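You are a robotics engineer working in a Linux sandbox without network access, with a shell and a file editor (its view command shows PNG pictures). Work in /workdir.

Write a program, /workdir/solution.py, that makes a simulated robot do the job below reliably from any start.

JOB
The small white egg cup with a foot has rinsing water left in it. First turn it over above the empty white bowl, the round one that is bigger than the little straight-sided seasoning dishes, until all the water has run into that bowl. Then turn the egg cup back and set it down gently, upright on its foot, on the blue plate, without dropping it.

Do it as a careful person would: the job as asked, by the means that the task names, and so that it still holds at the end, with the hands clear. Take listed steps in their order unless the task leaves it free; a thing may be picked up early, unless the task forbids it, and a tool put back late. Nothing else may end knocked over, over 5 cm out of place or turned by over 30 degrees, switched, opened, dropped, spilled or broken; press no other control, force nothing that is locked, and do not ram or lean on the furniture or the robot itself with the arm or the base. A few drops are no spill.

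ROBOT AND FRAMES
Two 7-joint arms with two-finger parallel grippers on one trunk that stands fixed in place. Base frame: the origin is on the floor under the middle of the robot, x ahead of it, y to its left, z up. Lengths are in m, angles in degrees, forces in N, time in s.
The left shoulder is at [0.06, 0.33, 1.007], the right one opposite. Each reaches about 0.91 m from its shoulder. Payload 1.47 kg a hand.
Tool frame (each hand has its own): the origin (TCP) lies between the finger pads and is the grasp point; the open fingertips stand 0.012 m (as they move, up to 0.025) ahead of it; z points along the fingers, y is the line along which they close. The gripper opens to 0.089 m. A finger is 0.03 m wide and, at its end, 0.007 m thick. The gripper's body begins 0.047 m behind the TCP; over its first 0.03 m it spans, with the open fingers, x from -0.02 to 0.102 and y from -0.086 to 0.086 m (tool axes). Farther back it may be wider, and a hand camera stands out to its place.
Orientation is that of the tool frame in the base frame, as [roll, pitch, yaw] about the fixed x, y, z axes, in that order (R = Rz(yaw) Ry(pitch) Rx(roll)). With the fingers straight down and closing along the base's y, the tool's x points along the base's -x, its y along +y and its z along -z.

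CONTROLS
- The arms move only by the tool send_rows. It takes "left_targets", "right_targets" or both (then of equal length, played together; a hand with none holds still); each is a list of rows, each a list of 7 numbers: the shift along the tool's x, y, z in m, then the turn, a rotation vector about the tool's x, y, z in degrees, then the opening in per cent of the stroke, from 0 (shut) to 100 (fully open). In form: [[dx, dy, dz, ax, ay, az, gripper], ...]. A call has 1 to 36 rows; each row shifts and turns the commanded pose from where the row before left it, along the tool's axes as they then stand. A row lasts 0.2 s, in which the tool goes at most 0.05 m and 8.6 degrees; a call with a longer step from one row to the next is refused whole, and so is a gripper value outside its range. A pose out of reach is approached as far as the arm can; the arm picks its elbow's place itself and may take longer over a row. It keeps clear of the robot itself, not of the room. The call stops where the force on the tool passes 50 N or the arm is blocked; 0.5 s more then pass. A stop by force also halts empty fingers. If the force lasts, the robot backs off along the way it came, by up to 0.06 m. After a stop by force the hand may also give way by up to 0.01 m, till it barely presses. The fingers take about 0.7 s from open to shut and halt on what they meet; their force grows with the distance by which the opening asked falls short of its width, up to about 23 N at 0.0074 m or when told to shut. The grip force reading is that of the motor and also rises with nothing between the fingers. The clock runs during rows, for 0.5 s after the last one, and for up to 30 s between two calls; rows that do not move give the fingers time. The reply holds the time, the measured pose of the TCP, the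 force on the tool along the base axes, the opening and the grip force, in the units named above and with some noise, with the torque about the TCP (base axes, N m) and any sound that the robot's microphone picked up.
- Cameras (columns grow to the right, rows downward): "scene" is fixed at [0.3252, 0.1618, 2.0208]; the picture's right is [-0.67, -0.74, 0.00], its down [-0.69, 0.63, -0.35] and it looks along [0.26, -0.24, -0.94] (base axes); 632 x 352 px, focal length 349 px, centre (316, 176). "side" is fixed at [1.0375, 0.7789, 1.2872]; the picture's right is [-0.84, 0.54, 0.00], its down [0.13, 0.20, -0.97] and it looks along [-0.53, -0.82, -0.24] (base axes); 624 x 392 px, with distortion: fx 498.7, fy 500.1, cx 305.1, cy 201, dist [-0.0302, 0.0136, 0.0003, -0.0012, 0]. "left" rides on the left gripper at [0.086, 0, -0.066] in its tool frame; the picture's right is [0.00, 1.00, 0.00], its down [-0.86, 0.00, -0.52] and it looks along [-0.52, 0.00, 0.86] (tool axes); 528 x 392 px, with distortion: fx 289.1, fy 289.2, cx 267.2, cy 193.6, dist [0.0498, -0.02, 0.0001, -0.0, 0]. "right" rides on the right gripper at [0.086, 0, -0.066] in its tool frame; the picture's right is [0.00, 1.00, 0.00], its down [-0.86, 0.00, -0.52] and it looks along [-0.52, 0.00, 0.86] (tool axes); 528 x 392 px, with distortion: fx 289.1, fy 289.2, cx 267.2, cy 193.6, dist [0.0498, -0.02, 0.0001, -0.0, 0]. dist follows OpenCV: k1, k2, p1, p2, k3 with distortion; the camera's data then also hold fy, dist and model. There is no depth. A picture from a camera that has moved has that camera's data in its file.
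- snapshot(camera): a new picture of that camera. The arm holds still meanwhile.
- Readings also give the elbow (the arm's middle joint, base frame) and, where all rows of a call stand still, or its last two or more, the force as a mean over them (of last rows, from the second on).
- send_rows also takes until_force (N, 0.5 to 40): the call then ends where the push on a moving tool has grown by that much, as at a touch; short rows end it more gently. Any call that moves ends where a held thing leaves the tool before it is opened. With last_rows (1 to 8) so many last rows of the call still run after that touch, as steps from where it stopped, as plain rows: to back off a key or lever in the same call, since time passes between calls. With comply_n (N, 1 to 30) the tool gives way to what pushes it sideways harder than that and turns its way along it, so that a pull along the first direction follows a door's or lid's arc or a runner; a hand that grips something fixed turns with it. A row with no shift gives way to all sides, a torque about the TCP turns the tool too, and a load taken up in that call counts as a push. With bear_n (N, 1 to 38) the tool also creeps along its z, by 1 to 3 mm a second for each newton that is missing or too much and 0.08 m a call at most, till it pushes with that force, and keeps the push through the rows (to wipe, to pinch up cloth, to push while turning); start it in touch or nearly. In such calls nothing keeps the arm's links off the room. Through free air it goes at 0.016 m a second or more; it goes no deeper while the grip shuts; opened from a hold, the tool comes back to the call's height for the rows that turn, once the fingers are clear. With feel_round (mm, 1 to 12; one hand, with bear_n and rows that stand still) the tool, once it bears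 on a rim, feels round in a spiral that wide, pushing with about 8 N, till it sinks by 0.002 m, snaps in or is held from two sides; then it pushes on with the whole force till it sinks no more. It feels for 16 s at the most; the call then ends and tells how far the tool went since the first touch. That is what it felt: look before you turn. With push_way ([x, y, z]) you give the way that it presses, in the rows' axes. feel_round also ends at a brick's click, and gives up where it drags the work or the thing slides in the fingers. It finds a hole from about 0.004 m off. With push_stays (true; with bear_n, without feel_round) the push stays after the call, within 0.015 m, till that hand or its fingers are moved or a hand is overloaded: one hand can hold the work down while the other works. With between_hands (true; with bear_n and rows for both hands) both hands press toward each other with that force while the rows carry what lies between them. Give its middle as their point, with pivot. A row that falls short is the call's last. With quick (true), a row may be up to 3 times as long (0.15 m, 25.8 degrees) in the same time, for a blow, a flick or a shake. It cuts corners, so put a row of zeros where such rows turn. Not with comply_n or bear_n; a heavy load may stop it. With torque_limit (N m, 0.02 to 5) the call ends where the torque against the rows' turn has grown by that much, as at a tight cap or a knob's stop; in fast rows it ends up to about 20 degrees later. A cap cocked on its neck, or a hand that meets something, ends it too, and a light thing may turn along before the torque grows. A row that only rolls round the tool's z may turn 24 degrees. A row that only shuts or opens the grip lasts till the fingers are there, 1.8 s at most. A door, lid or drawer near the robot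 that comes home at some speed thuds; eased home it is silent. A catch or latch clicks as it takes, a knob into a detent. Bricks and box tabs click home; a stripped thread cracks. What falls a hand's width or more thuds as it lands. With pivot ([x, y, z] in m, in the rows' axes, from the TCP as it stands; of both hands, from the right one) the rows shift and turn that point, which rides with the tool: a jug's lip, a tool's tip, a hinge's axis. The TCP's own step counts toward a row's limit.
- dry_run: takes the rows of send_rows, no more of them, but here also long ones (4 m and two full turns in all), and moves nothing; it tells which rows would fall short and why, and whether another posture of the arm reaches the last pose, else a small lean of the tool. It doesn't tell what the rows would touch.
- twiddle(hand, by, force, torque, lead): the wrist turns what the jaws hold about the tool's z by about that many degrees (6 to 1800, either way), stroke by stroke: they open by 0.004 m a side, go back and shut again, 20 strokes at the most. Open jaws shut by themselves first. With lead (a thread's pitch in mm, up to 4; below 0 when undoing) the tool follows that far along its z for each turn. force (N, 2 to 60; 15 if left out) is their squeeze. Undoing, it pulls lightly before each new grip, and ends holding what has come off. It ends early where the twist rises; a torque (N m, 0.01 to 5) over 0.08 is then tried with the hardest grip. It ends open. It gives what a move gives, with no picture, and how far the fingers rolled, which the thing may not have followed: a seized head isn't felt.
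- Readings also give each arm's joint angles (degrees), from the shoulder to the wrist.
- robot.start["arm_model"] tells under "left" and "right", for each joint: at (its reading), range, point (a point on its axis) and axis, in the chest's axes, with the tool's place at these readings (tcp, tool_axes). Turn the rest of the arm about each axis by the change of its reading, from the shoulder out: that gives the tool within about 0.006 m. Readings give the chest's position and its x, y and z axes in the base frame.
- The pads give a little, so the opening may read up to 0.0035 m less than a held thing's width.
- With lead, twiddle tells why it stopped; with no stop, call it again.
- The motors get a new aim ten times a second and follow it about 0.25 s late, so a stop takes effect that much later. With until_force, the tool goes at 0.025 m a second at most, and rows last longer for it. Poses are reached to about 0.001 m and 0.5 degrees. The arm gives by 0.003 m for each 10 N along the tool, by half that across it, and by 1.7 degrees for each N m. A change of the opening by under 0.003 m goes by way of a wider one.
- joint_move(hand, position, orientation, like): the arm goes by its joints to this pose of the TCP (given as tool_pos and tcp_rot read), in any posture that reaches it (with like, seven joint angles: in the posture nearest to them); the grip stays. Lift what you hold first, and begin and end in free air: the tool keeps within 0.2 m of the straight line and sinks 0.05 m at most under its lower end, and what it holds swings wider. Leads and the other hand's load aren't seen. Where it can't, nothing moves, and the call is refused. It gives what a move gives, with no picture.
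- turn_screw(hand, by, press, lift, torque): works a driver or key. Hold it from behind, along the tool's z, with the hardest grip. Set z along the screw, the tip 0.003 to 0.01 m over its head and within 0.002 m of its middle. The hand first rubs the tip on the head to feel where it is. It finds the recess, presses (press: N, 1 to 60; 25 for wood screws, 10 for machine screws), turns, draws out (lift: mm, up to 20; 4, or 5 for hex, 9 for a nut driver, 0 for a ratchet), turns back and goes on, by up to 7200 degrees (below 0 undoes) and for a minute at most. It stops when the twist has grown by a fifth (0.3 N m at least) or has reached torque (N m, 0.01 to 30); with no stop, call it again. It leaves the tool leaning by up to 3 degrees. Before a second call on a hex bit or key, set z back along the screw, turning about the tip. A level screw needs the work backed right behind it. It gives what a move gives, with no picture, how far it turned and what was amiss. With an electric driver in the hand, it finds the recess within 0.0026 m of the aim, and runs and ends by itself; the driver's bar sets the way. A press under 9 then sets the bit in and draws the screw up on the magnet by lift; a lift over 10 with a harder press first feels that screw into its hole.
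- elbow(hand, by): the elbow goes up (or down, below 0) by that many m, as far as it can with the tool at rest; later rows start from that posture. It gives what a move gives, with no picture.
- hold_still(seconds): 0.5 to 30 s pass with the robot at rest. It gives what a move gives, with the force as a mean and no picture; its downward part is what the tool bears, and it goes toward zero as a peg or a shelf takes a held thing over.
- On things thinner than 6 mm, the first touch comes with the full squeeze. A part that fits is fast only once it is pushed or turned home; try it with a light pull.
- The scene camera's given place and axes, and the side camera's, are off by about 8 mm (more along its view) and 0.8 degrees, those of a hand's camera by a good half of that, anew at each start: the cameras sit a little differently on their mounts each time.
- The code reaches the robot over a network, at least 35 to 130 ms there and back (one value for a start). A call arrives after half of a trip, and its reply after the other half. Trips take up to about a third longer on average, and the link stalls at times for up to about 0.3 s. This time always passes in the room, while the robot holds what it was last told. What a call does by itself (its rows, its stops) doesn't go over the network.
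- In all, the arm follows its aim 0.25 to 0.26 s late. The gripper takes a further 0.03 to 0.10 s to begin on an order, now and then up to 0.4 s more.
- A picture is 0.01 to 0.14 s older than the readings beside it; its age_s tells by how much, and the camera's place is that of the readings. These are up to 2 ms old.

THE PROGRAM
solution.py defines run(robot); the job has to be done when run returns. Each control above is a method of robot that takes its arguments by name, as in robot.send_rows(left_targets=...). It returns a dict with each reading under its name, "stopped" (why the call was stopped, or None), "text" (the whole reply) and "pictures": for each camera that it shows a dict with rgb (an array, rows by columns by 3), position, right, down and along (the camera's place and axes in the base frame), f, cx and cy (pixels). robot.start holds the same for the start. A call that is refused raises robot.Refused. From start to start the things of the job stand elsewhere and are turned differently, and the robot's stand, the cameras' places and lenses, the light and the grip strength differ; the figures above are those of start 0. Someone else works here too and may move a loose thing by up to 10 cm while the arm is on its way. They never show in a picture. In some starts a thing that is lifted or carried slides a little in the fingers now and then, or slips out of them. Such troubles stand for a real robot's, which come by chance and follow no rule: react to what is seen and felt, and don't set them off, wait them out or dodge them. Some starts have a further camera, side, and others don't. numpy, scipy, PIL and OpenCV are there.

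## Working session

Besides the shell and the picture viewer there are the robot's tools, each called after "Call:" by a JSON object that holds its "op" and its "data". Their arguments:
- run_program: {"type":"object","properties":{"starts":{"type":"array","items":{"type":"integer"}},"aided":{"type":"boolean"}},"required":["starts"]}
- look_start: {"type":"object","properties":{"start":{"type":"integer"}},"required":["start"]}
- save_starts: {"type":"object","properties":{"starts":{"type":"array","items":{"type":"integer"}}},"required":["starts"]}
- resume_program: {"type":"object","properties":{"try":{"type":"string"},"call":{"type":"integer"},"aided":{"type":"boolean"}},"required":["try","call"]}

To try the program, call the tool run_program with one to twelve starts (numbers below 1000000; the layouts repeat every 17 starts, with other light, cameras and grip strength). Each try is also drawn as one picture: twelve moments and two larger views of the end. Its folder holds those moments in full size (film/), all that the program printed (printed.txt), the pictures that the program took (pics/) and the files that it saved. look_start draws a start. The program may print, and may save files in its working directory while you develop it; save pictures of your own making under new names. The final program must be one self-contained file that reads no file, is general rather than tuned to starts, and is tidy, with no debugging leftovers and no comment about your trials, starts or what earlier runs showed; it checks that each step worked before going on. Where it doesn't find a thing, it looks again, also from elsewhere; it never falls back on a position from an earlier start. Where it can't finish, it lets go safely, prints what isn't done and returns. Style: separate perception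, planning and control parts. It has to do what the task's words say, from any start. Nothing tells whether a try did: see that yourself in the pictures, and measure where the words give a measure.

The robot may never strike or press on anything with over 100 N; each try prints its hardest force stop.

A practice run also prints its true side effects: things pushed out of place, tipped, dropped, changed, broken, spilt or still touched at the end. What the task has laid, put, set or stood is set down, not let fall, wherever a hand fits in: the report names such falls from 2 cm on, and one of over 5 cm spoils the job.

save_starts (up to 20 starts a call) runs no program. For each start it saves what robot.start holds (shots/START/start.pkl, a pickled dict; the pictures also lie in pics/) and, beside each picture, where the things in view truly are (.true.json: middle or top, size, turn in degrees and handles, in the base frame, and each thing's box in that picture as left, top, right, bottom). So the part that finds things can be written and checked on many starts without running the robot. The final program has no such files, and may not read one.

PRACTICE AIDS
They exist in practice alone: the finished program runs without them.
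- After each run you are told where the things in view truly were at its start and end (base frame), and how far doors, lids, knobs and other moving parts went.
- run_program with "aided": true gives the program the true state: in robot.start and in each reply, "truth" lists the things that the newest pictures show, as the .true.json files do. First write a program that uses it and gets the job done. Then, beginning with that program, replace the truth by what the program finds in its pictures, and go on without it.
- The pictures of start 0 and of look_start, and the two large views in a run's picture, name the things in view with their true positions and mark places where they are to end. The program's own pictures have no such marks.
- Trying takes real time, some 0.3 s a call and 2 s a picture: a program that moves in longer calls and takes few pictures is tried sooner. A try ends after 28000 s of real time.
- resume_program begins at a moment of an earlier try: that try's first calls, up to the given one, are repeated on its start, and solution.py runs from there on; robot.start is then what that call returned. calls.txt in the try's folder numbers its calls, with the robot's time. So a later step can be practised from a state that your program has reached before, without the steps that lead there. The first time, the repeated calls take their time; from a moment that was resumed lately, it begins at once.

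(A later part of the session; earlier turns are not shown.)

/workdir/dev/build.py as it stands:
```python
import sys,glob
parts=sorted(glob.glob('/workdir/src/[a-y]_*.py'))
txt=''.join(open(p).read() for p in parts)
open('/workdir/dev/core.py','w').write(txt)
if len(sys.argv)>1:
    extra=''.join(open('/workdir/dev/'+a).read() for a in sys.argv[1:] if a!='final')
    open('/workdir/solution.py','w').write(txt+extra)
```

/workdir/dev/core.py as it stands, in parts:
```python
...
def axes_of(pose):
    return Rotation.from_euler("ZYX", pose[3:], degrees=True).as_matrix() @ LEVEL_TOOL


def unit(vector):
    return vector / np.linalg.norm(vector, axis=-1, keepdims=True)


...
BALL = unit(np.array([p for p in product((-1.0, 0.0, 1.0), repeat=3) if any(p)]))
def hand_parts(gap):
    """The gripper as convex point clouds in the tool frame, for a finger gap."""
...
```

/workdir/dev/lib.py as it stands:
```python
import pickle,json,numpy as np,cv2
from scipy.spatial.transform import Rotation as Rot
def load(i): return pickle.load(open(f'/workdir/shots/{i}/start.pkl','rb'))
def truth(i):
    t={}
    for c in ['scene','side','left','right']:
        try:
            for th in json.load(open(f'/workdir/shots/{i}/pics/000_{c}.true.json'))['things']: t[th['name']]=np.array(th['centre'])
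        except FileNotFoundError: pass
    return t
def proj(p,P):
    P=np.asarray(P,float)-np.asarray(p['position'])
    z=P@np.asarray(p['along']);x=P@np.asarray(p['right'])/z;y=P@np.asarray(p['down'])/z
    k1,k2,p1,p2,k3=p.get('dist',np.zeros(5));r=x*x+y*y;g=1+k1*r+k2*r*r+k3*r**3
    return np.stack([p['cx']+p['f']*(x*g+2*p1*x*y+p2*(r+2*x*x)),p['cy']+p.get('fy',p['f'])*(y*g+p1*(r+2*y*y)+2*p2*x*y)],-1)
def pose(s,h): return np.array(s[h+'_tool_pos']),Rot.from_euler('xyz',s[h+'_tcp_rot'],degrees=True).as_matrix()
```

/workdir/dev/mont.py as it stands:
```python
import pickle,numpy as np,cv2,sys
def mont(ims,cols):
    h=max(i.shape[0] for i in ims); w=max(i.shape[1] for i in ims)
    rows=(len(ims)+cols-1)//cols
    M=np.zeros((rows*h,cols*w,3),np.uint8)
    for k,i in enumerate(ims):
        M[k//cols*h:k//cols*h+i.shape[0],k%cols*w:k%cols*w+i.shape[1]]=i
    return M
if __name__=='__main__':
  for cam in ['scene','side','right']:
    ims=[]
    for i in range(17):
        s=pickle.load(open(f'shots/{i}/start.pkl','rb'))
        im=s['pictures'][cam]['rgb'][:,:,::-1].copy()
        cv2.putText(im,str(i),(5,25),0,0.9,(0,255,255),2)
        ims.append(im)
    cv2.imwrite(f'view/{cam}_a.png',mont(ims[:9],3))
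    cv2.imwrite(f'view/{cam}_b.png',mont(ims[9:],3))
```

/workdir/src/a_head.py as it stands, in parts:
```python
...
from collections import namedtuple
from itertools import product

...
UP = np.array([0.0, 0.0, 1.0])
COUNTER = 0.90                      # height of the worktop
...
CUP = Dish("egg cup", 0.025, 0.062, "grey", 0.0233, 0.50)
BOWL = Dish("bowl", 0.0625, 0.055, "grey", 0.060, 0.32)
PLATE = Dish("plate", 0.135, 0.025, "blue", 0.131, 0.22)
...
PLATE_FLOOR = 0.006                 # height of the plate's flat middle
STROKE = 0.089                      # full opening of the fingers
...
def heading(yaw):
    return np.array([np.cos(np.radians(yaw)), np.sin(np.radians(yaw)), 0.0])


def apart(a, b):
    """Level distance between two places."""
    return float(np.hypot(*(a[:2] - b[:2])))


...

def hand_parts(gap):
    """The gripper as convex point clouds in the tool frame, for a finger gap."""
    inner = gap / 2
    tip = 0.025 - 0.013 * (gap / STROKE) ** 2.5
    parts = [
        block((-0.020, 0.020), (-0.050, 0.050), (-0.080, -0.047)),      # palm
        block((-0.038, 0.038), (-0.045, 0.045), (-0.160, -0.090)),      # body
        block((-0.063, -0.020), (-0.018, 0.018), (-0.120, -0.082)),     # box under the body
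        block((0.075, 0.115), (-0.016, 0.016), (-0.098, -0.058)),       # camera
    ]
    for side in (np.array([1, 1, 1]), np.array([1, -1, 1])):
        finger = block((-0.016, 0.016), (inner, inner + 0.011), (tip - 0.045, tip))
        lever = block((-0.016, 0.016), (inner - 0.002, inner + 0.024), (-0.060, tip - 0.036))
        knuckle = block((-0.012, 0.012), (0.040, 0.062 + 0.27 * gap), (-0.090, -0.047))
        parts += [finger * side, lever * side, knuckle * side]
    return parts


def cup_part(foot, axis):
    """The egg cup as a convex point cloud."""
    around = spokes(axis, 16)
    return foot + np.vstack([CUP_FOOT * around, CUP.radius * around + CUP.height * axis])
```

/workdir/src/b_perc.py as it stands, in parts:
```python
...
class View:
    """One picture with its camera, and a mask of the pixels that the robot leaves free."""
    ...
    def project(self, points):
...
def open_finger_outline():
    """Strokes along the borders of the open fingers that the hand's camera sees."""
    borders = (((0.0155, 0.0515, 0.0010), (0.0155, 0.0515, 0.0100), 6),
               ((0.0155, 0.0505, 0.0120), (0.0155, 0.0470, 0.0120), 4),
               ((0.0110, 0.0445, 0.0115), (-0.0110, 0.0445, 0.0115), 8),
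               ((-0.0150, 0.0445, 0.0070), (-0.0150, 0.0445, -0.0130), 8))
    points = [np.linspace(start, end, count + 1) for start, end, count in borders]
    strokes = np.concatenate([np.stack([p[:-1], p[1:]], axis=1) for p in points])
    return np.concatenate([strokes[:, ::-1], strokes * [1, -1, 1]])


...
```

View /workdir/view/z.png

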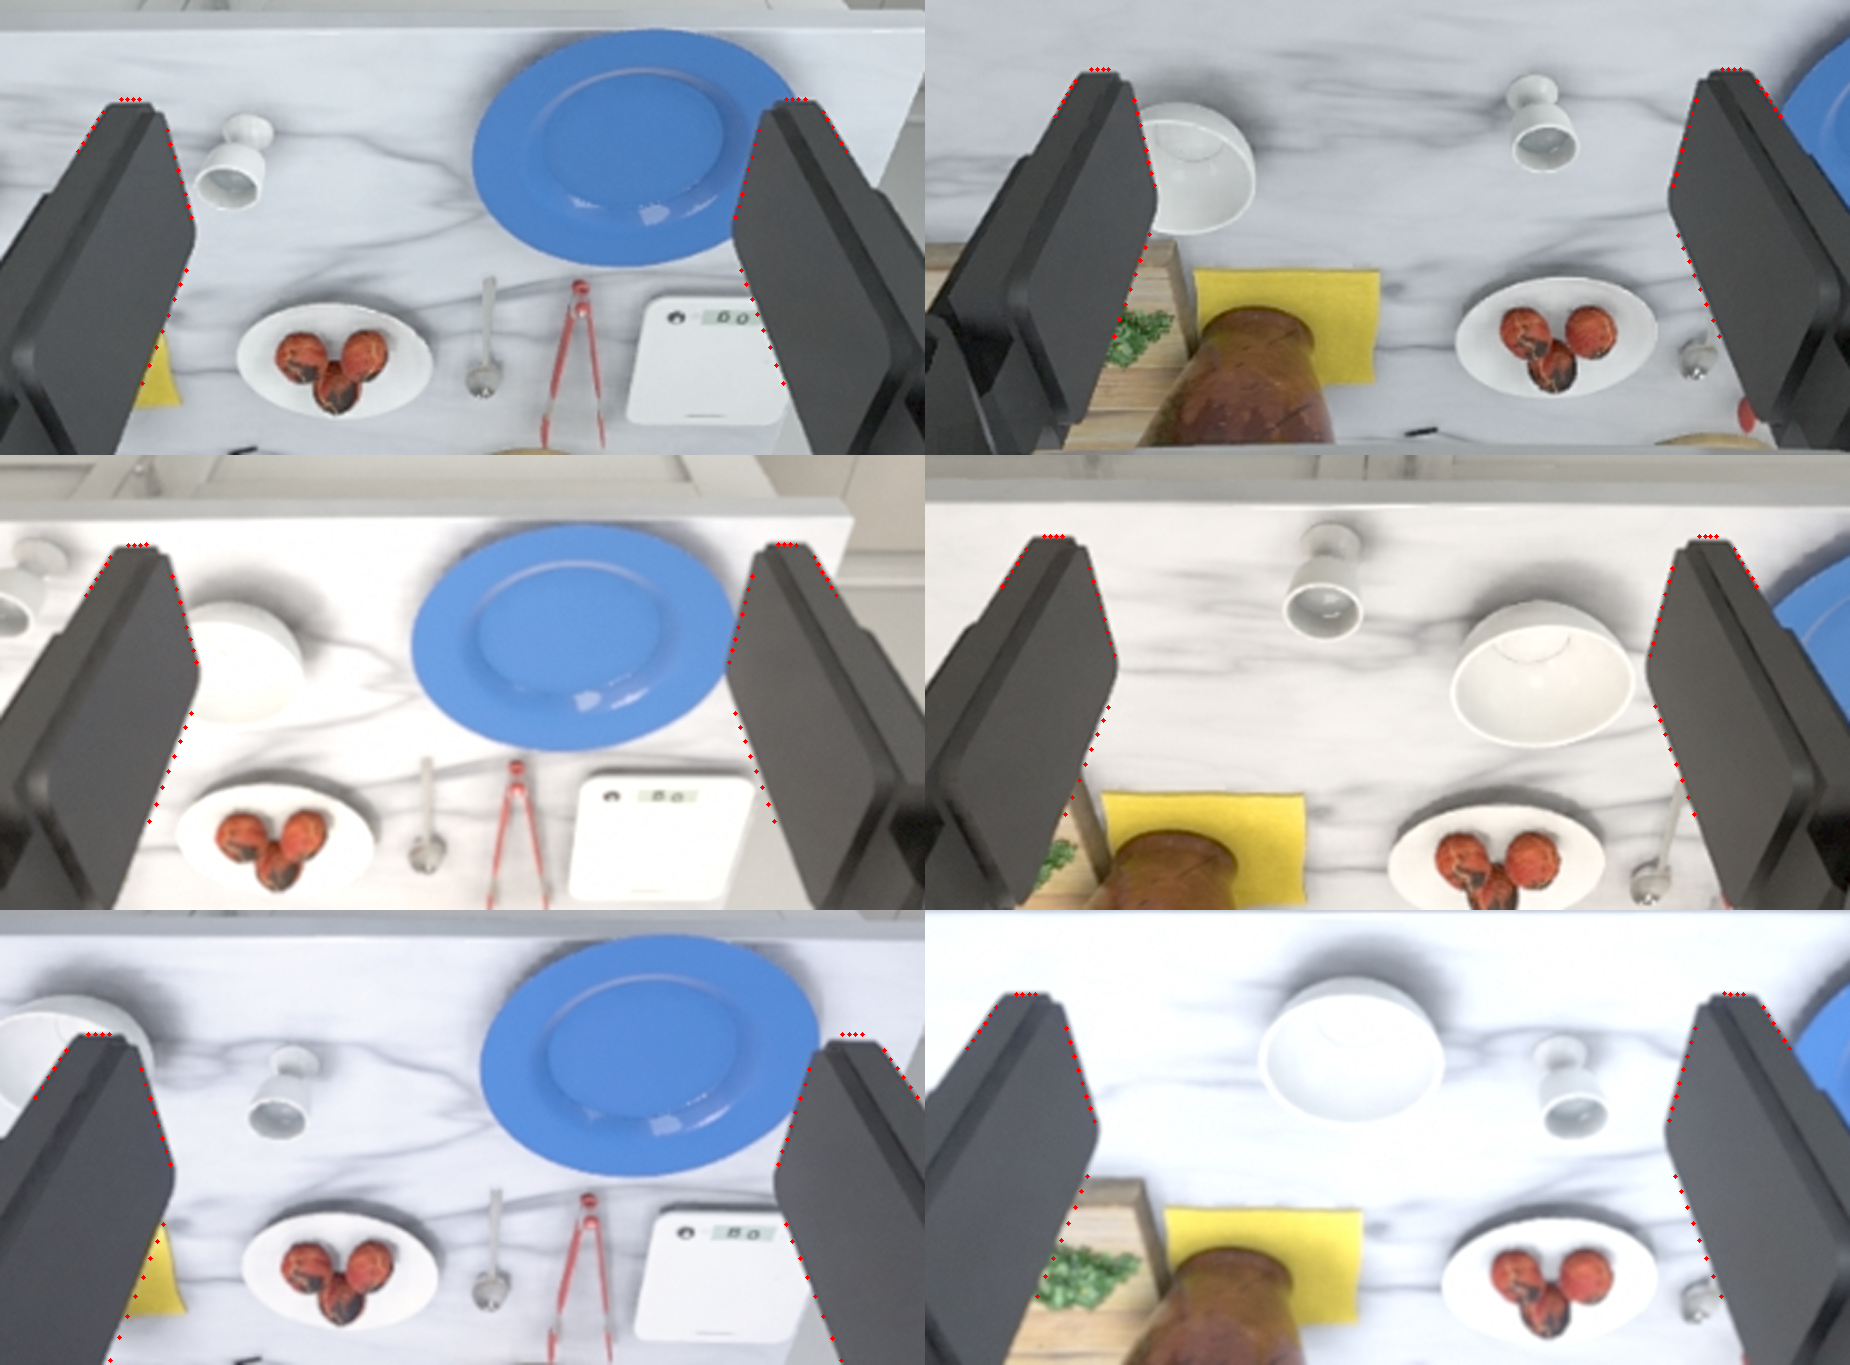

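```bash
cd /workdir/src; sed -i 's/((-0.0150, 0.0445, 0.0070), (-0.0150, 0.0445, -0.0130), 8))/((-0.0140, 0.0445, 0.0070), (-0.0140, 0.0445, -0.0130), 8))/; s/((0.0155, 0.0505, 0.0120), (0.0155, 0.0470, 0.0120), 4)/((0.0155, 0.0505, 0.0117), (0.0155, 0.0470, 0.0117), 4)/' b_perc.py; cat > c_plan.py <<'E'


# =============================================================================
# Planning
# =============================================================================

class Chain:
    """The kinematics of one arm, with joint angles in radians."""

    def __init__(self, start, hand):
        model = start["arm_model"][hand]
        chest, origin = np.array(start["chest axes"]), np.array(start["chest position"])
        self.at, self.limits = np.radians(model["at"]), np.radians(model["range"])
        self.points = np.array(model["point"]) @ chest + origin
        self.directions = unit(np.array(model["axis"]) @ chest)
        self.tcp = np.array(model["tcp"]) @ chest + origin
        self.axes = Rotation.from_matrix((np.array(model["tool_axes"]) @ chest).T).as_matrix()
        self.shoulder = self.points[1]

    def frames(self, joints):
        """The TCP, the tool's axes, and a point on and the direction of each joint's axis."""
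        turns = Rotation.from_rotvec(self.directions * (joints - self.at)[:, None]).as_matrix()
        turn, shift = np.eye(3), np.zeros(3)
        points, directions = np.empty((7, 3)), np.empty((7, 3))
        for i, own in enumerate(turns):
            points[i], directions[i] = turn @ self.points[i] + shift, turn @ self.directions[i]
            turn = turn @ own
            shift = points[i] - turn @ self.points[i]
        return turn @ self.tcp + shift, turn @ self.axes, points, directions

    def follow(self, joints, pose, tries=8):
        """The least joint motion that reaches a pose, as the arm itself makes it, or None."""
        wanted = axes_of(pose)
        for _ in range(tries):
            tcp, axes, points, directions = self.frames(joints)
            error = np.r_[pose[:3] - tcp, cv2.Rodrigues(wanted @ axes.T)[0].ravel()]
            if np.abs(error).max() < 5e-4:
                return joints
            jacobian = np.vstack([np.cross(directions, tcp - points).T, directions.T])
            change = jacobian.T @ np.linalg.solve(jacobian @ jacobian.T + 1e-5 * np.eye(6), error)
            joints = joints + change * min(1.0, 0.3 / np.abs(change).max())
        return None

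    def link_parts(self, joints):
        """Upper arm, elbow, forearm and wrist as convex point clouds."""
        _, _, points, directions = self.frames(joints)
        shoulder, elbow, wrist, flange = points[[1, 3, 5, 6]]
        bend, hinge = directions[3], directions[5]
        forearm = wrist - 0.26 * unit(wrist - elbow + 0.0) 
        links = (
            (0.065, shoulder, shoulder + 0.05 * directions[1], points[2]),
            (0.060, elbow + 0.06 * bend, elbow - 0.06 * bend, (elbow + wrist) / 2),
            (0.050, (elbow + wrist) / 2, wrist + 0.06 * hinge, wrist - 0.06 * hinge, wrist),
            (0.046, wrist, flange + 0.1 * (flange - wrist) * 0, flange - 0.1 * self.frames(joints)[1][:, 2]),
        )
        return [(np.array(centres)[:, None] + radius * BALL).reshape(-1, 3) for radius, *centres in links]
E
cd ../dev; python3 build.py; cat > t_links.py <<'E'
from core import *
import lib
from mont import mont
ims=[]
for st,run,n,q,gap in [(4,'003_start4',25,[23.1, 32.6, -4.5, 112.4, -5.1, -27.8, 6.6],.089),(4,'003_start4',56,[19.2, 16.7, -8.2, 149.1, -1.3, -89.6, 175.1],.049),(4,'003_start4',68,[36.5, 44.8, 24.0, 84.4, 50.8, -18.8, -60.8],.049),(0,'002_start0',11,[153.7, -45.7, -111.0, 123.4, 37.9, -46.0, -63.9],.089),(0,'002_start0',30,[119.7, -58.1, -86.1, 117.1, 56.1, -56.4, -5.1],.049),(4,'003_start4',45,[-46.6, -13.0, 61.2, 129.9, 23.0, 24.4, 100.8],.049)]:
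    s=lib.load(st);c=Chain(s,'right');v=View(s['pictures']['side']);im=cv2.imread(f'../runs/{run}/pics/{n:03d}_side.png')
    q=np.radians(q);t,R,P,D=c.frames(q)
    for part in c.link_parts(q)+[t+p@R.T for p in hand_parts(gap)]:
        cv2.polylines(im,[cv2.convexHull(v.project(part).round().astype(np.int32))],True,(0,0,255),1)
    for i in (1,3,5): cv2.arrowedLine(im,*[tuple(u) for u in v.project(np.array([P[i],P[i]+0.07*D[i]])).astype(int)],(0,200,0),2)
    ims.append(im)
cv2.imwrite('../view/z.png',mont(ims,3))
E
python3 t_links.py
```

```text
(no output)
```

View /workdir/view/z.png

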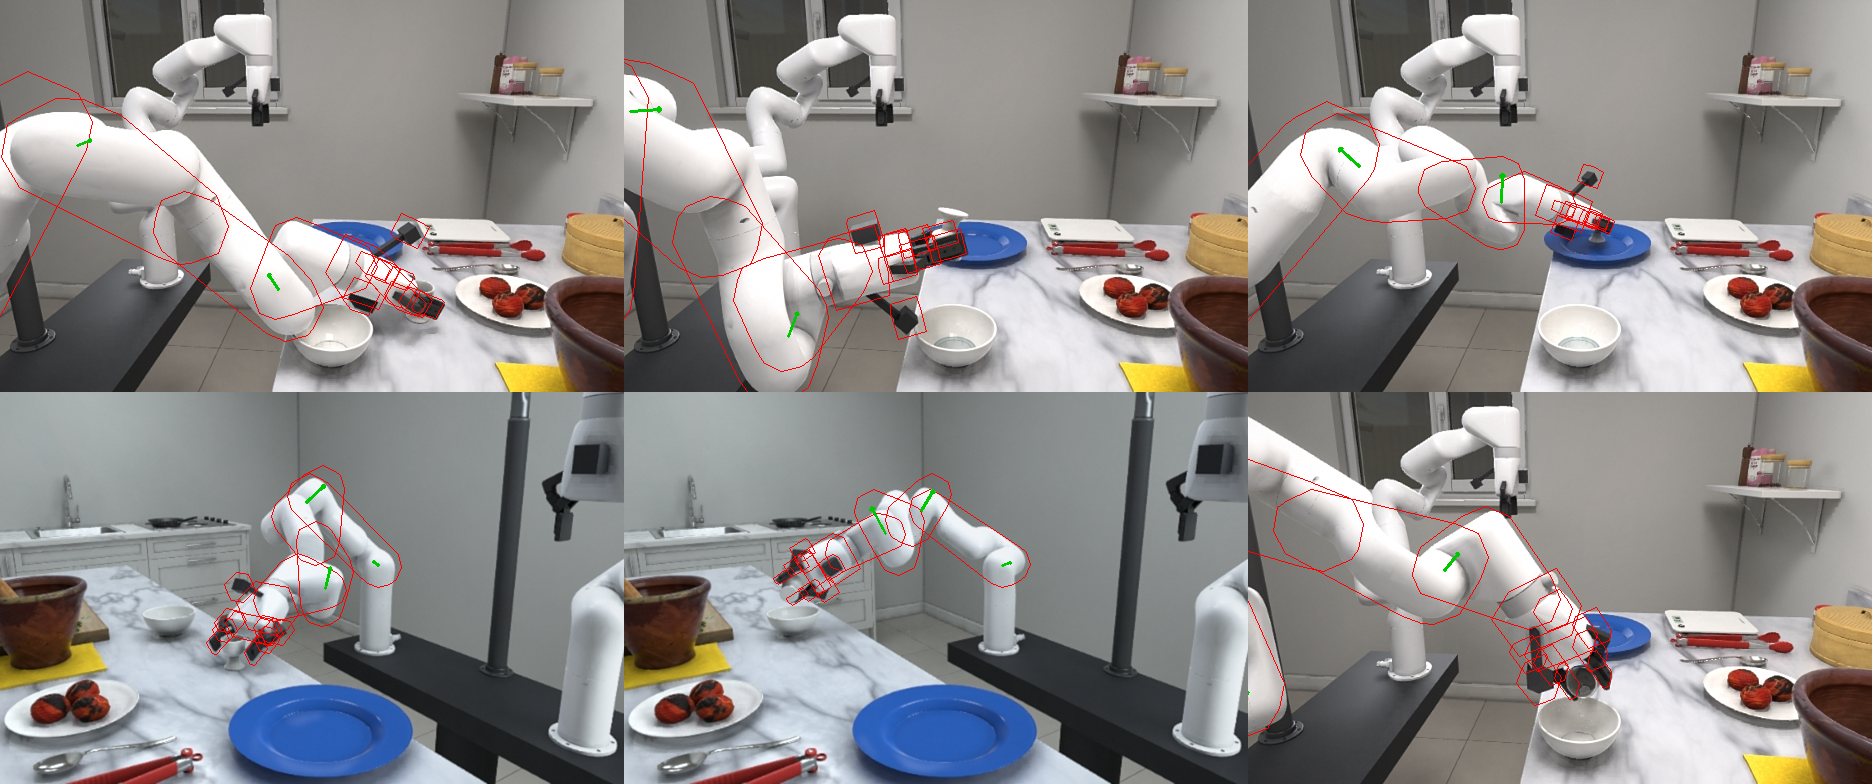

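```bash
cd /workdir/src; python3 - <<'E'
c=open('c_plan.py').read()
c=c[:c.index('    def follow(')]+'''    def follow(self, joints, pose, tries=8):
        """The least joint motion that reaches a pose, which is how the arm itself moves.

        Returns the joints and how freely the arm can move on from there, or None.
        """
        wanted = axes_of(pose)
        for _ in range(tries):
            tcp, axes, points, directions = self.frames(joints)
            error = np.r_[pose[:3] - tcp, cv2.Rodrigues(wanted @ axes.T)[0].ravel()]
            jacobian = np.vstack([np.cross(directions, tcp - points).T, directions.T])
            square = jacobian @ jacobian.T
            if np.abs(error).max() < 5e-4:
                return joints, np.sqrt(max(np.linalg.eigvalsh(square)[0], 0))
            change = jacobian.T @ np.linalg.solve(square + 1e-5 * np.eye(6), error)
            joints = joints + change * min(1.0, 0.3 / np.abs(change).max())
        return None

    def bearing(self, place):
        """The yaw that points from the shoulder to a place."""
        return np.degrees(np.arctan2(*(place - self.shoulder)[1::-1]))

    def posture(self, pose):
        """Joints for a pose, elbow up and with the wrist's joints mid-range, or None."""
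        bearing = self.bearing(pose[:3])
        joints = np.radians([bearing * np.sign(self.directions[0, 2]), 25, 0, 110, 0, -20, 0])
        ahead = np.r_[pose[:3], bearing, pose[4:]]
        for step in np.linspace(ahead, pose, 6):
            reached = self.follow(joints, step, 25)
            if reached:
                joints = reached[0]
        return joints if reached else None

    def parts(self, joints, gap):
        """The arm's links, then the gripper's parts, as convex point clouds in the base frame."""
        tcp, axes, points, directions = self.frames(joints)
        shoulder, elbow, wrist, flange = points[[1, 3, 5, 6]]
        bend, hinge = directions[3], directions[5]
        forearm = wrist - 0.21 * directions[4] * np.sign(directions[4] @ (wrist - elbow))
        links = (
            (0.062, shoulder, points[2], elbow + 0.03 * bend),
            (0.055, elbow + 0.03 * bend, elbow - 0.08 * bend, forearm),
            (0.048, forearm, (forearm + wrist) / 2, wrist - 0.065 * hinge, wrist),
            (0.045, wrist, flange - 0.11 * axes[:, 2], flange - 0.04 * axes[:, 2]),
        )
        return ([(np.array(centres)[:, None] + radius * BALL).reshape(-1, 3) for radius, *centres in links]
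                + [tcp + part @ axes.T for part in hand_parts(gap)])


# The egg cup in the hand: the middle of its foot and its axis, in the tool frame.
Hold = namedtuple("Hold", "foot axis")
# A planned step: its cost, the arm's joints at its end and the poses it goes through.
Plan = namedtuple("Plan", "cost joints path")

GRIP_HEIGHT = 0.049                 # of the TCP over the foot
CARRY_HEIGHT = 0.072                # of the foot over the counter: clears all three dishes
HELD_GAP = 2 * CUP.radius
DRY_TILT = 18                       # the water is still well below the lip
DRAINED_TILT = 125                  # the water has left
YAW_OFFSETS = (0, 15, -15, 30, -30, 45, -45, 60, -60)


def hold_at(pitch):
    """The hold that a grasp at this pitch gives."""
    axis = np.array([np.cos(np.radians(pitch)), 0.0, -np.sin(np.radians(pitch))])
    return Hold(-GRIP_HEIGHT * axis, axis)


def pose_with(down, point, place, yaw):
    """The pose in which the tool's direction down is plumb and its point is at the place."""
    pose = np.array([0, 0, 0, yaw, np.degrees(np.arcsin(down[2])),
                     np.degrees(np.arctan2(down[1], -down[0]))])
    pose[:3] = place - axes_of(pose) @ point
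    return pose


def upright(hold, place, yaw):
    """The pose that has the held cup upright with its foot at the place."""
    return pose_with(-hold.axis, hold.foot, place, yaw)


def moved(pose, shift):
    return np.r_[pose[:3] + shift, pose[3:]]


def carried(hold, place, yaw):
    """The pose that has the held cup upright over the place, at carrying height."""
    return upright(hold, np.array([*place[:2], COUNTER + CARRY_HEIGHT]), yaw)


def standoff(grasp):
    """The pose from which the open fingers go straight on to the cup."""
    return moved(grasp, -0.085 * axes_of(grasp)[:, 2])


def viewpoint(grasp):
    """A pose well above the dishes that has the cup in the middle of the hand's picture."""
    return moved(grasp, 0.15 * UP - 0.10 * heading(grasp[3]))


def resample(path, step, turn):
    """Even steps along a path, none longer than step or turn; without the first pose."""
    path = np.asarray(path, float)
    turns = Rotation.from_euler("ZYX", path[:, 3:], degrees=True)
    lengths = np.maximum(np.linalg.norm(np.diff(path[:, :3], axis=0), axis=1) / step,
                         np.degrees((turns[:-1].inv() * turns[1:]).magnitude()) / turn)
    marks = np.r_[0, np.cumsum(lengths + 1e-9)]
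    at = np.linspace(0, marks[-1], int(np.ceil(marks[-1])) + 1)[1:]
    return np.stack([np.interp(at, marks, column) for column in path.T], axis=1)


def headroom(points, dishes):
    """The least height of the points over the counter and the (dish, place) pairs."""
    below = np.full(len(points), COUNTER)
    for dish, place in dishes:
        over = np.linalg.norm(points[:, :2] - place[:2], axis=1) < dish.radius + 0.012
        below[over] = np.maximum(below[over], place[2] + dish.height)
    return float(np.min(points[:, 2] - below))


def rehearse(chain, joints, path, dishes, gap, budget=np.inf):
    """Play a path through on the model of the arm.

    The cost grows with the joints' travel, and near joint limits, singular
    postures and obstacles. Returns None where the path can't be run safely.
    """
    cost, least_room, least_spare = 0.0, np.inf, np.inf
    for pose in resample(path, 0.025, 7):
        reached = chain.follow(joints, pose)
        if reached is None:
            return None
        cost += np.linalg.norm(reached[0] - joints) + 10 * max(0.04 - reached[1], 0)
        joints = reached[0]
        parts = chain.parts(joints, gap)
        least_room = min(least_room, headroom(np.vstack(parts[4:]), dishes),
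                         headroom(np.vstack(parts[1:4]), dishes) - 0.008)
        least_spare = min(least_spare, np.min(np.abs(joints[:, None] - chain.limits)))
        if least_room < 0.005 or least_spare < 0.1 or reached[1] < 0.012 or cost > budget:
            return None
    return Plan(cost + 100 * max(0.015 - least_room, 0) + 4 * max(0.4 - least_spare, 0), joints, path)


def cheapest(chain, joints, options, dishes, gap):
    """The best Plan among (extra cost, path) options, or None.

    Without joints, each path starts from a fresh posture.
    """
    best = None
    for extra, path in options:
        budget = best.cost - extra if best else np.inf
        start = joints if joints is not None else chain.posture(path[0])
        plan = rehearse(chain, start, path, dishes, gap, budget) if start is not None else None
        if plan and plan.cost < budget:
            best = plan._replace(cost=plan.cost + extra)
    return best


def yaws(chain, place):
    """(extra cost, yaw) for a place; the hand stays on the robot's side, clear of the clutter."""
    options = [(offset, chain.bearing(place) + offset) for offset in YAW_OFFSETS]
    return [(0.012 * abs(offset) + 0.03 * max(abs(yaw) - 45, 0), yaw)
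            for offset, yaw in options if abs(yaw) <= 75]


def plan_pick(chain, cup, dishes):
    """Viewpoint, standoff, grasp and lift, from a fresh posture."""
    def options():
        for pitch, (extra, yaw) in product((30, 42, 55), yaws(chain, cup)):
            grasp = upright(hold_at(pitch), cup, yaw)
            yield (extra + 0.25 * (pitch - 30),
                   [viewpoint(grasp), standoff(grasp), grasp, carried(hold_at(pitch), cup, yaw)])
    return cheapest(chain, None, options(), dishes, STROKE)


def pouring_path(hold, bowl, yaw, side, swing, tilts):
    """Poses that tilt the held cup with its lowest lip over the middle of the bowl.

    The water leaves between the fingertips, a little to one side, so that the
    hand rolls round the cup instead of passing over it. The lip stays as low
    as the hand's clearance allows. swing shares the roll out to the yaw.
    """
    outward = unit(np.cross(hold.axis, [0, 1, 0]))
    spout = unit(0.866 * outward + 0.5 * side * np.cross(outward, hold.axis))
    lip = hold.foot + CUP.height * hold.axis + CUP.radius * spout
    body = np.vstack(hand_parts(HELD_GAP) + [cup_part(*hold)])
    path = []
    for tilt in np.radians(tilts):
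        down = np.sin(tilt) * spout - np.cos(tilt) * hold.axis
        pose = pose_with(down, lip, bowl, yaw - side * swing * np.cos(min(tilt * 1.3, np.pi)))
        points = pose[:3] + body @ axes_of(pose).T
        wrist = pose[2] - 0.25 * axes_of(pose)[2, 2] - 0.13 * np.cos(np.radians(pose[4]))
        pose[2] += max(0.016 - headroom(points, [(BOWL, bowl)]), COUNTER + 0.03 - wrist,
                       COUNTER + BOWL.height + 0.012 - points[:, 2].min() if tilt < 0.5 else 0)
        path.append(pose)
    path = np.array(path)
    path[:, 5] = np.degrees(np.unwrap(np.radians(path[:, 5])))
    padded = np.pad(path[:, 2], 1, mode="edge")
    path[:, 2] = np.maximum(path[:, 2], (padded[:-2] + padded[2:]) / 2)
    return path


def tilt_of(pose, hold):
    return np.degrees(np.arccos(np.clip((axes_of(pose) @ hold.axis)[2], -1, 1)))


def plan_pour(chain, joints, pose, hold, bowl, dishes):
    """From the pose to over the bowl and on till the cup is turned over."""
    def options(last):
        tilts = np.linspace(0, last, 28)
        for (extra, yaw), side, swing in product(yaws(chain, bowl), (1, -1), (0, 25)):
            yield extra, np.vstack([pose, pouring_path(hold, bowl, yaw, side, swing, tilts)])
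    for shortfall, last in enumerate((165, 150, 135)):
        plan = cheapest(chain, joints, options(last), dishes, HELD_GAP)
        if plan:
            back = plan.path[:0:-1]
            home = rehearse(chain, plan.joints, back, dishes, HELD_GAP)
            if home:
                return Plan(plan.cost + 4 * shortfall, home.joints, plan.path)
    return None


def plan_set_down(chain, joints, pose, hold, spots, dishes):
    """From the pose to over one of the (extra cost, place) spots, down to it and away."""
    def options():
        for penalty, place in spots:
            for extra, yaw in yaws(chain, place)[:5]:
                down = upright(hold, place, yaw)
                yield penalty + extra, [pose, carried(hold, place, yaw), down, standoff(down)]
    return cheapest(chain, joints, options(), dishes, STROKE)


def plate_spots(chain, plate):
    """The plate's middle, then places on its flat floor that are nearer to the arm."""
    back = -heading(chain.bearing(plate))
    return [(100 * offset, plate + PLATE_FLOOR * UP + offset * back) for offset in (0, 0.015, 0.03)]


def counter_spots(places, goal, dishes):
    """Free places on the counter between those known to lie on it, best for both arms first."""
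    spots = [a + share * (b - a) for a, b in combinations(places, 2) for share in np.linspace(0, 1, 13)]
    spots = [np.array([*spot[:2], COUNTER]) for spot in spots
             if all(apart(spot, place) > dish.radius + 0.085 for dish, place in dishes)]
    spots.sort(key=lambda spot: spot[0] + 0.5 * abs(spot[1] - goal))
    return [(0.3 * rank, spot) for rank, spot in enumerate(spots[:6])]
'''
open('c_plan.py','w').write(c)
a=open('a_head.py').read().replace('from itertools import product','from functools import lru_cache\nfrom itertools import combinations, product').replace('def hand_parts','@lru_cache(maxsize=8)\ndef hand_parts')
open('a_head.py','w').write(a)
E
cd ../dev; python3 build.py; cat > t_plan.py <<'E'
from core import *
import lib,time,sys
np.set_printoptions(precision=0,suppress=True,linewidth=230)
for i in range(17):
    s=lib.load(i);T=lib.truth(i)
    cup,bowl,plate=[np.array([*T[n][:2],.9]) for n in('egg cup','dip bowl','dinner plate')]
    D=[(BOWL,bowl),(PLATE,plate)]
    for h in('right','left'):
        t0=time.time();c=Chain(s,h);out=f'{i} {h:5}'
        p=plan_pick(c,cup,D)
        if p:
            g=p.path[2];hold=hold_at(g[4]);out+=f' pick {p.cost:.1f} off {g[3]-c.bearing(cup):.0f} pit {g[4]:.0f}'
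            q=plan_pour(c,p.joints,p.path[-1],hold,bowl,D)
            if q:
                out+=f' | pour {q.cost:.1f} d {apart(bowl,c.shoulder):.2f} off {q.path[1][3]-c.bearing(bowl):.0f}..{q.path[-1][3]-c.bearing(bowl):.0f} roll {q.path[-1][5]:.0f} tilt {tilt_of(q.path[-1],hold):.0f} z {q.path[-1][2]:.3f}'
                r=plan_set_down(c,q.joints,q.path[1],hold,plate_spots(c,plate),D)
                if r: out+=f' | set {r.cost:.1f} d {apart(plate,c.shoulder):.3f} off {apart(r.path[2],plate)*1e3:.0f} {r.path[2][3]-c.bearing(plate):.0f}'
        print(out,f'   {time.time()-t0:.1f}s')
E
time python3 t_plan.py
```

```text
0 right pick 1.1 off 0 pit 30 | pour 6.0 d 0.63 off -5..-55 roll -172 tilt 165 z 1.127 | set 2.5 d 0.834 off 0 0    0.7s
0 left  pick 1.3 off 0 pit 30    0.6s
1 right pick 1.2 off 0 pit 30 | pour 5.2 d 0.74 off -5..-55 roll -172 tilt 165 z 1.127 | set 5.3 d 0.916 off 30 0    0.6s
1 left  pick 1.2 off 0 pit 30 | pour 4.6 d 0.72 off 5..55 roll 172 tilt 165 z 1.127 | set 1.3 d 0.660 off 0 0    0.6s
2 right pick 1.4 off -45 pit 30 | pour 5.6 d 0.59 off -60..-60 roll -172 tilt 165 z 1.127 | set 2.6 d 0.831 off 0 -30    0.6s
2 left  pick 1.3 off 0 pit 30 | pour 5.3 d 0.79 off 5..55 roll 172 tilt 165 z 1.127 | set 2.1 d 0.607 off 0 0    0.5s
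3 right pick 1.3 off 0 pit 30 | pour 5.4 d 0.53 off 5..55 roll 172 tilt 165 z 1.127 | set 3.7 d 0.826 off 0 15    0.7s
3 left  pick 1.1 off 0 pit 30 | pour 5.1 d 0.78 off 5..55 roll 172 tilt 165 z 1.127 | set 3.6 d 0.542 off 0 30    0.5s
4 right pick 1.5 off -60 pit 30 | pour 7.0 d 0.53 off -45..-45 roll -172 tilt 165 z 1.127 | set 2.7 d 0.790 off 0 -30    0.8s
4 left  pick 1.0 off 0 pit 30 | pour 4.9 d 0.74 off 5..55 roll 172 tilt 165 z 1.127 | set 3.3 d 0.557 off 0 -15    0.6s
5 right pick 1.0 off 0 pit 30 | pour 6.4 d 0.59 off -20..-70 roll -172 tilt 165 z 1.127 | set 2.5 d 0.814 off 0 -15    0.9s
5 left  pick 1.3 off 15 pit 30    0.8s
6 right pick 1.7 off -45 pit 30 | pour 5.6 d 0.69 off -20..-70 roll -172 tilt 165 z 1.127 | set 4.1 d 0.888 off 0 -15    0.7s
6 left  pick 1.1 off 0 pit 30    0.8s
7 right pick 1.7 off -60 pit 30 | pour 5.8 d 0.59 off -60..-60 roll -172 tilt 165 z 1.127 | set 2.3 d 0.730 off 0 -30    0.8s
7 left  pick 1.4 off 0 pit 30    0.6s
8 right pick 1.6 off -60 pit 30 | pour 4.8 d 0.60 off -60..-60 roll -172 tilt 165 z 1.127 | set 2.6 d 0.852 off 0 -30    0.7s
8 left  pick 1.3 off 0 pit 30    0.9s
9 right pick 1.1 off 0 pit 30 | pour 12.7 d 0.60 off 0..0 roll 172 tilt 165 z 1.127 | set 5.2 d 0.878 off 0 15    0.8s
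9 left  pick 1.2 off 0 pit 30    0.8s
10 right pick 1.2 off 0 pit 30 | pour 4.9 d 0.70 off -5..-55 roll -172 tilt 165 z 1.127 | set 1.7 d 0.786 off 0 0    0.7s
10 left  pick 1.0 off 0 pit 30    0.5s
11 right pick 1.1 off 0 pit 30 | pour 10.4 d 0.62 off -60..-60 roll -172 tilt 165 z 1.127 | set 2.5 d 0.822 off 0 -30    0.9s
11 left  pick 1.5 off 60 pit 30    0.7s
12 right pick 1.2 off 0 pit 30 | pour 5.2 d 0.67 off -5..-55 roll -172 tilt 165 z 1.127 | set 1.8 d 0.773 off 0 0    0.7s
12 left  pick 1.4 off 0 pit 30    0.7s
13 right pick 1.5 off -60 pit 30 | pour 5.4 d 0.66 off -60..-60 roll -172 tilt 165 z 1.127 | set 3.3 d 0.883 off 0 -15    0.8s
13 left  pick 1.0 off 0 pit 30    0.7s
14 right pick 1.0 off 0 pit 30 | pour 6.1 d 0.61 off -20..-70 roll -172 tilt 165 z 1.127 | set 2.6 d 0.836 off 0 -15    1.0s
14 left  pick 1.0 off 0 pit 30    0.7s
15 right pick 1.0 off 0 pit 30 | pour 5.0 d 0.70 off -5..-55 roll -172 tilt 165 z 1.127    0.9s
15 left     0.2s
16 right pick 1.5 off -45 pit 30 | pour 6.2 d 0.68 off -60..-60 roll -172 tilt 165 z 1.127 | set 3.5 d 0.884 off 0 -15    0.7s
16 left  pick 1.0 off 0 pit 30    0.6s
real	0m24.135s
user	0m24.067s
sys	0m0.098s
```

```bash
cd /workdir; ls; ls src dev runs; cat src/a_head.py; cat dev/build.py
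```

```text
dev
pics
runs
shots
solution.py
src
start0
view
dev:
build.py
core.py
exp2.py
exp3.py
fitctl.py
kin.py
lib.py
mont.py
sheet.py
t_fing.py
t_links.py
t_plan.py
t_rect.py
t_search.py
t_search2.py

runs:
002_start0
003_start4
004_start4
005_start4
006_start4

src:
a_head.py
b_perc.py
c_plan.py
"""Empty the egg cup into the white bowl, then stand it on the blue plate.

The cup is taken from the side with the fingers pitched down, turned over
about the part of its lip that faces away from the hand, and set down by
touch. Lengths are in m and angles in degrees, in the robot's base frame.
"""
from collections import namedtuple
from functools import lru_cache
from itertools import combinations, product

import cv2
import numpy as np
from scipy.spatial.transform import Rotation

# =============================================================================
# Dimensions and geometry
# =============================================================================

UP = np.array([0.0, 0.0, 1.0])
COUNTER = 0.90                      # height of the worktop

# A round dish: its rim shows in one channel of a picture as a bright ring of
# radius crest, and clutter can match that ring up to the given score.
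Dish = namedtuple("Dish", "name radius height channel crest clutter")
CUP = Dish("egg cup", 0.025, 0.062, "grey", 0.0233, 0.50)
BOWL = Dish("bowl", 0.0625, 0.055, "grey", 0.060, 0.32)
PLATE = Dish("plate", 0.135, 0.025, "blue", 0.131, 0.22)

CUP_FOOT = 0.021                    # radius of the egg cup's foot
PLATE_FLOOR = 0.006                 # height of the plate's flat middle
STROKE = 0.089                      # full opening of the fingers

# A pose of the tool is [x, y, z, yaw, pitch, roll]. With all three angles zero
# the fingers point ahead and the hand's camera is on top; pitch points them down.
LEVEL_TOOL = np.array([[0.0, 0.0, 1.0], [0.0, -1.0, 0.0], [1.0, 0.0, 0.0]])


def axes_of(pose):
    return Rotation.from_euler("ZYX", pose[3:], degrees=True).as_matrix() @ LEVEL_TOOL


def unit(vector):
    return vector / np.linalg.norm(vector, axis=-1, keepdims=True)


def heading(yaw):
    return np.array([np.cos(np.radians(yaw)), np.sin(np.radians(yaw)), 0.0])


def apart(a, b):
    """Level distance between two places."""
    return float(np.hypot(*(a[:2] - b[:2])))


def spokes(axis, count):
    """Unit vectors spread evenly round an axis."""
    first = unit(np.cross(axis, np.eye(3)[np.argmin(np.abs(axis))]))
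    angles = np.linspace(0, 2 * np.pi, count, endpoint=False)[:, None]
    return np.cos(angles) * first + np.sin(angles) * np.cross(axis, first)


def block(*spans):
    """Corners, edge middles and face middles of a box."""
    return np.array(list(product(*(np.linspace(low, high, 3) for low, high in spans))))


BALL = unit(np.array([p for p in product((-1.0, 0.0, 1.0), repeat=3) if any(p)]))


@lru_cache(maxsize=8)
def hand_parts(gap):
    """The gripper as convex point clouds in the tool frame, for a finger gap."""
    inner = gap / 2
    tip = 0.025 - 0.013 * (gap / STROKE) ** 2.5
    parts = [
        block((-0.020, 0.020), (-0.050, 0.050), (-0.080, -0.047)),      # palm
        block((-0.038, 0.038), (-0.045, 0.045), (-0.160, -0.090)),      # body
        block((-0.063, -0.020), (-0.018, 0.018), (-0.120, -0.082)),     # box under the body
        block((0.075, 0.115), (-0.016, 0.016), (-0.098, -0.058)),       # camera
    ]
    for side in (np.array([1, 1, 1]), np.array([1, -1, 1])):
        finger = block((-0.016, 0.016), (inner, inner + 0.011), (tip - 0.045, tip))
        lever = block((-0.016, 0.016), (inner - 0.002, inner + 0.024), (-0.060, tip - 0.036))
        knuckle = block((-0.012, 0.012), (0.040, 0.062 + 0.27 * gap), (-0.090, -0.047))
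        parts += [finger * side, lever * side, knuckle * side]
    return parts


def cup_part(foot, axis):
    """The egg cup as a convex point cloud."""
    around = spokes(axis, 16)
    return foot + np.vstack([CUP_FOOT * around, CUP.radius * around + CUP.height * axis])

import sys,glob
parts=sorted(glob.glob('/workdir/src/[a-y]_*.py'))
txt=''.join(open(p).read() for p in parts)
open('/workdir/dev/core.py','w').write(txt)
if len(sys.argv)>1:
    extra=''.join(open('/workdir/dev/'+a).read() for a in sys.argv[1:] if a!='final')
    open('/workdir/solution.py','w').write(txt+extra)
```

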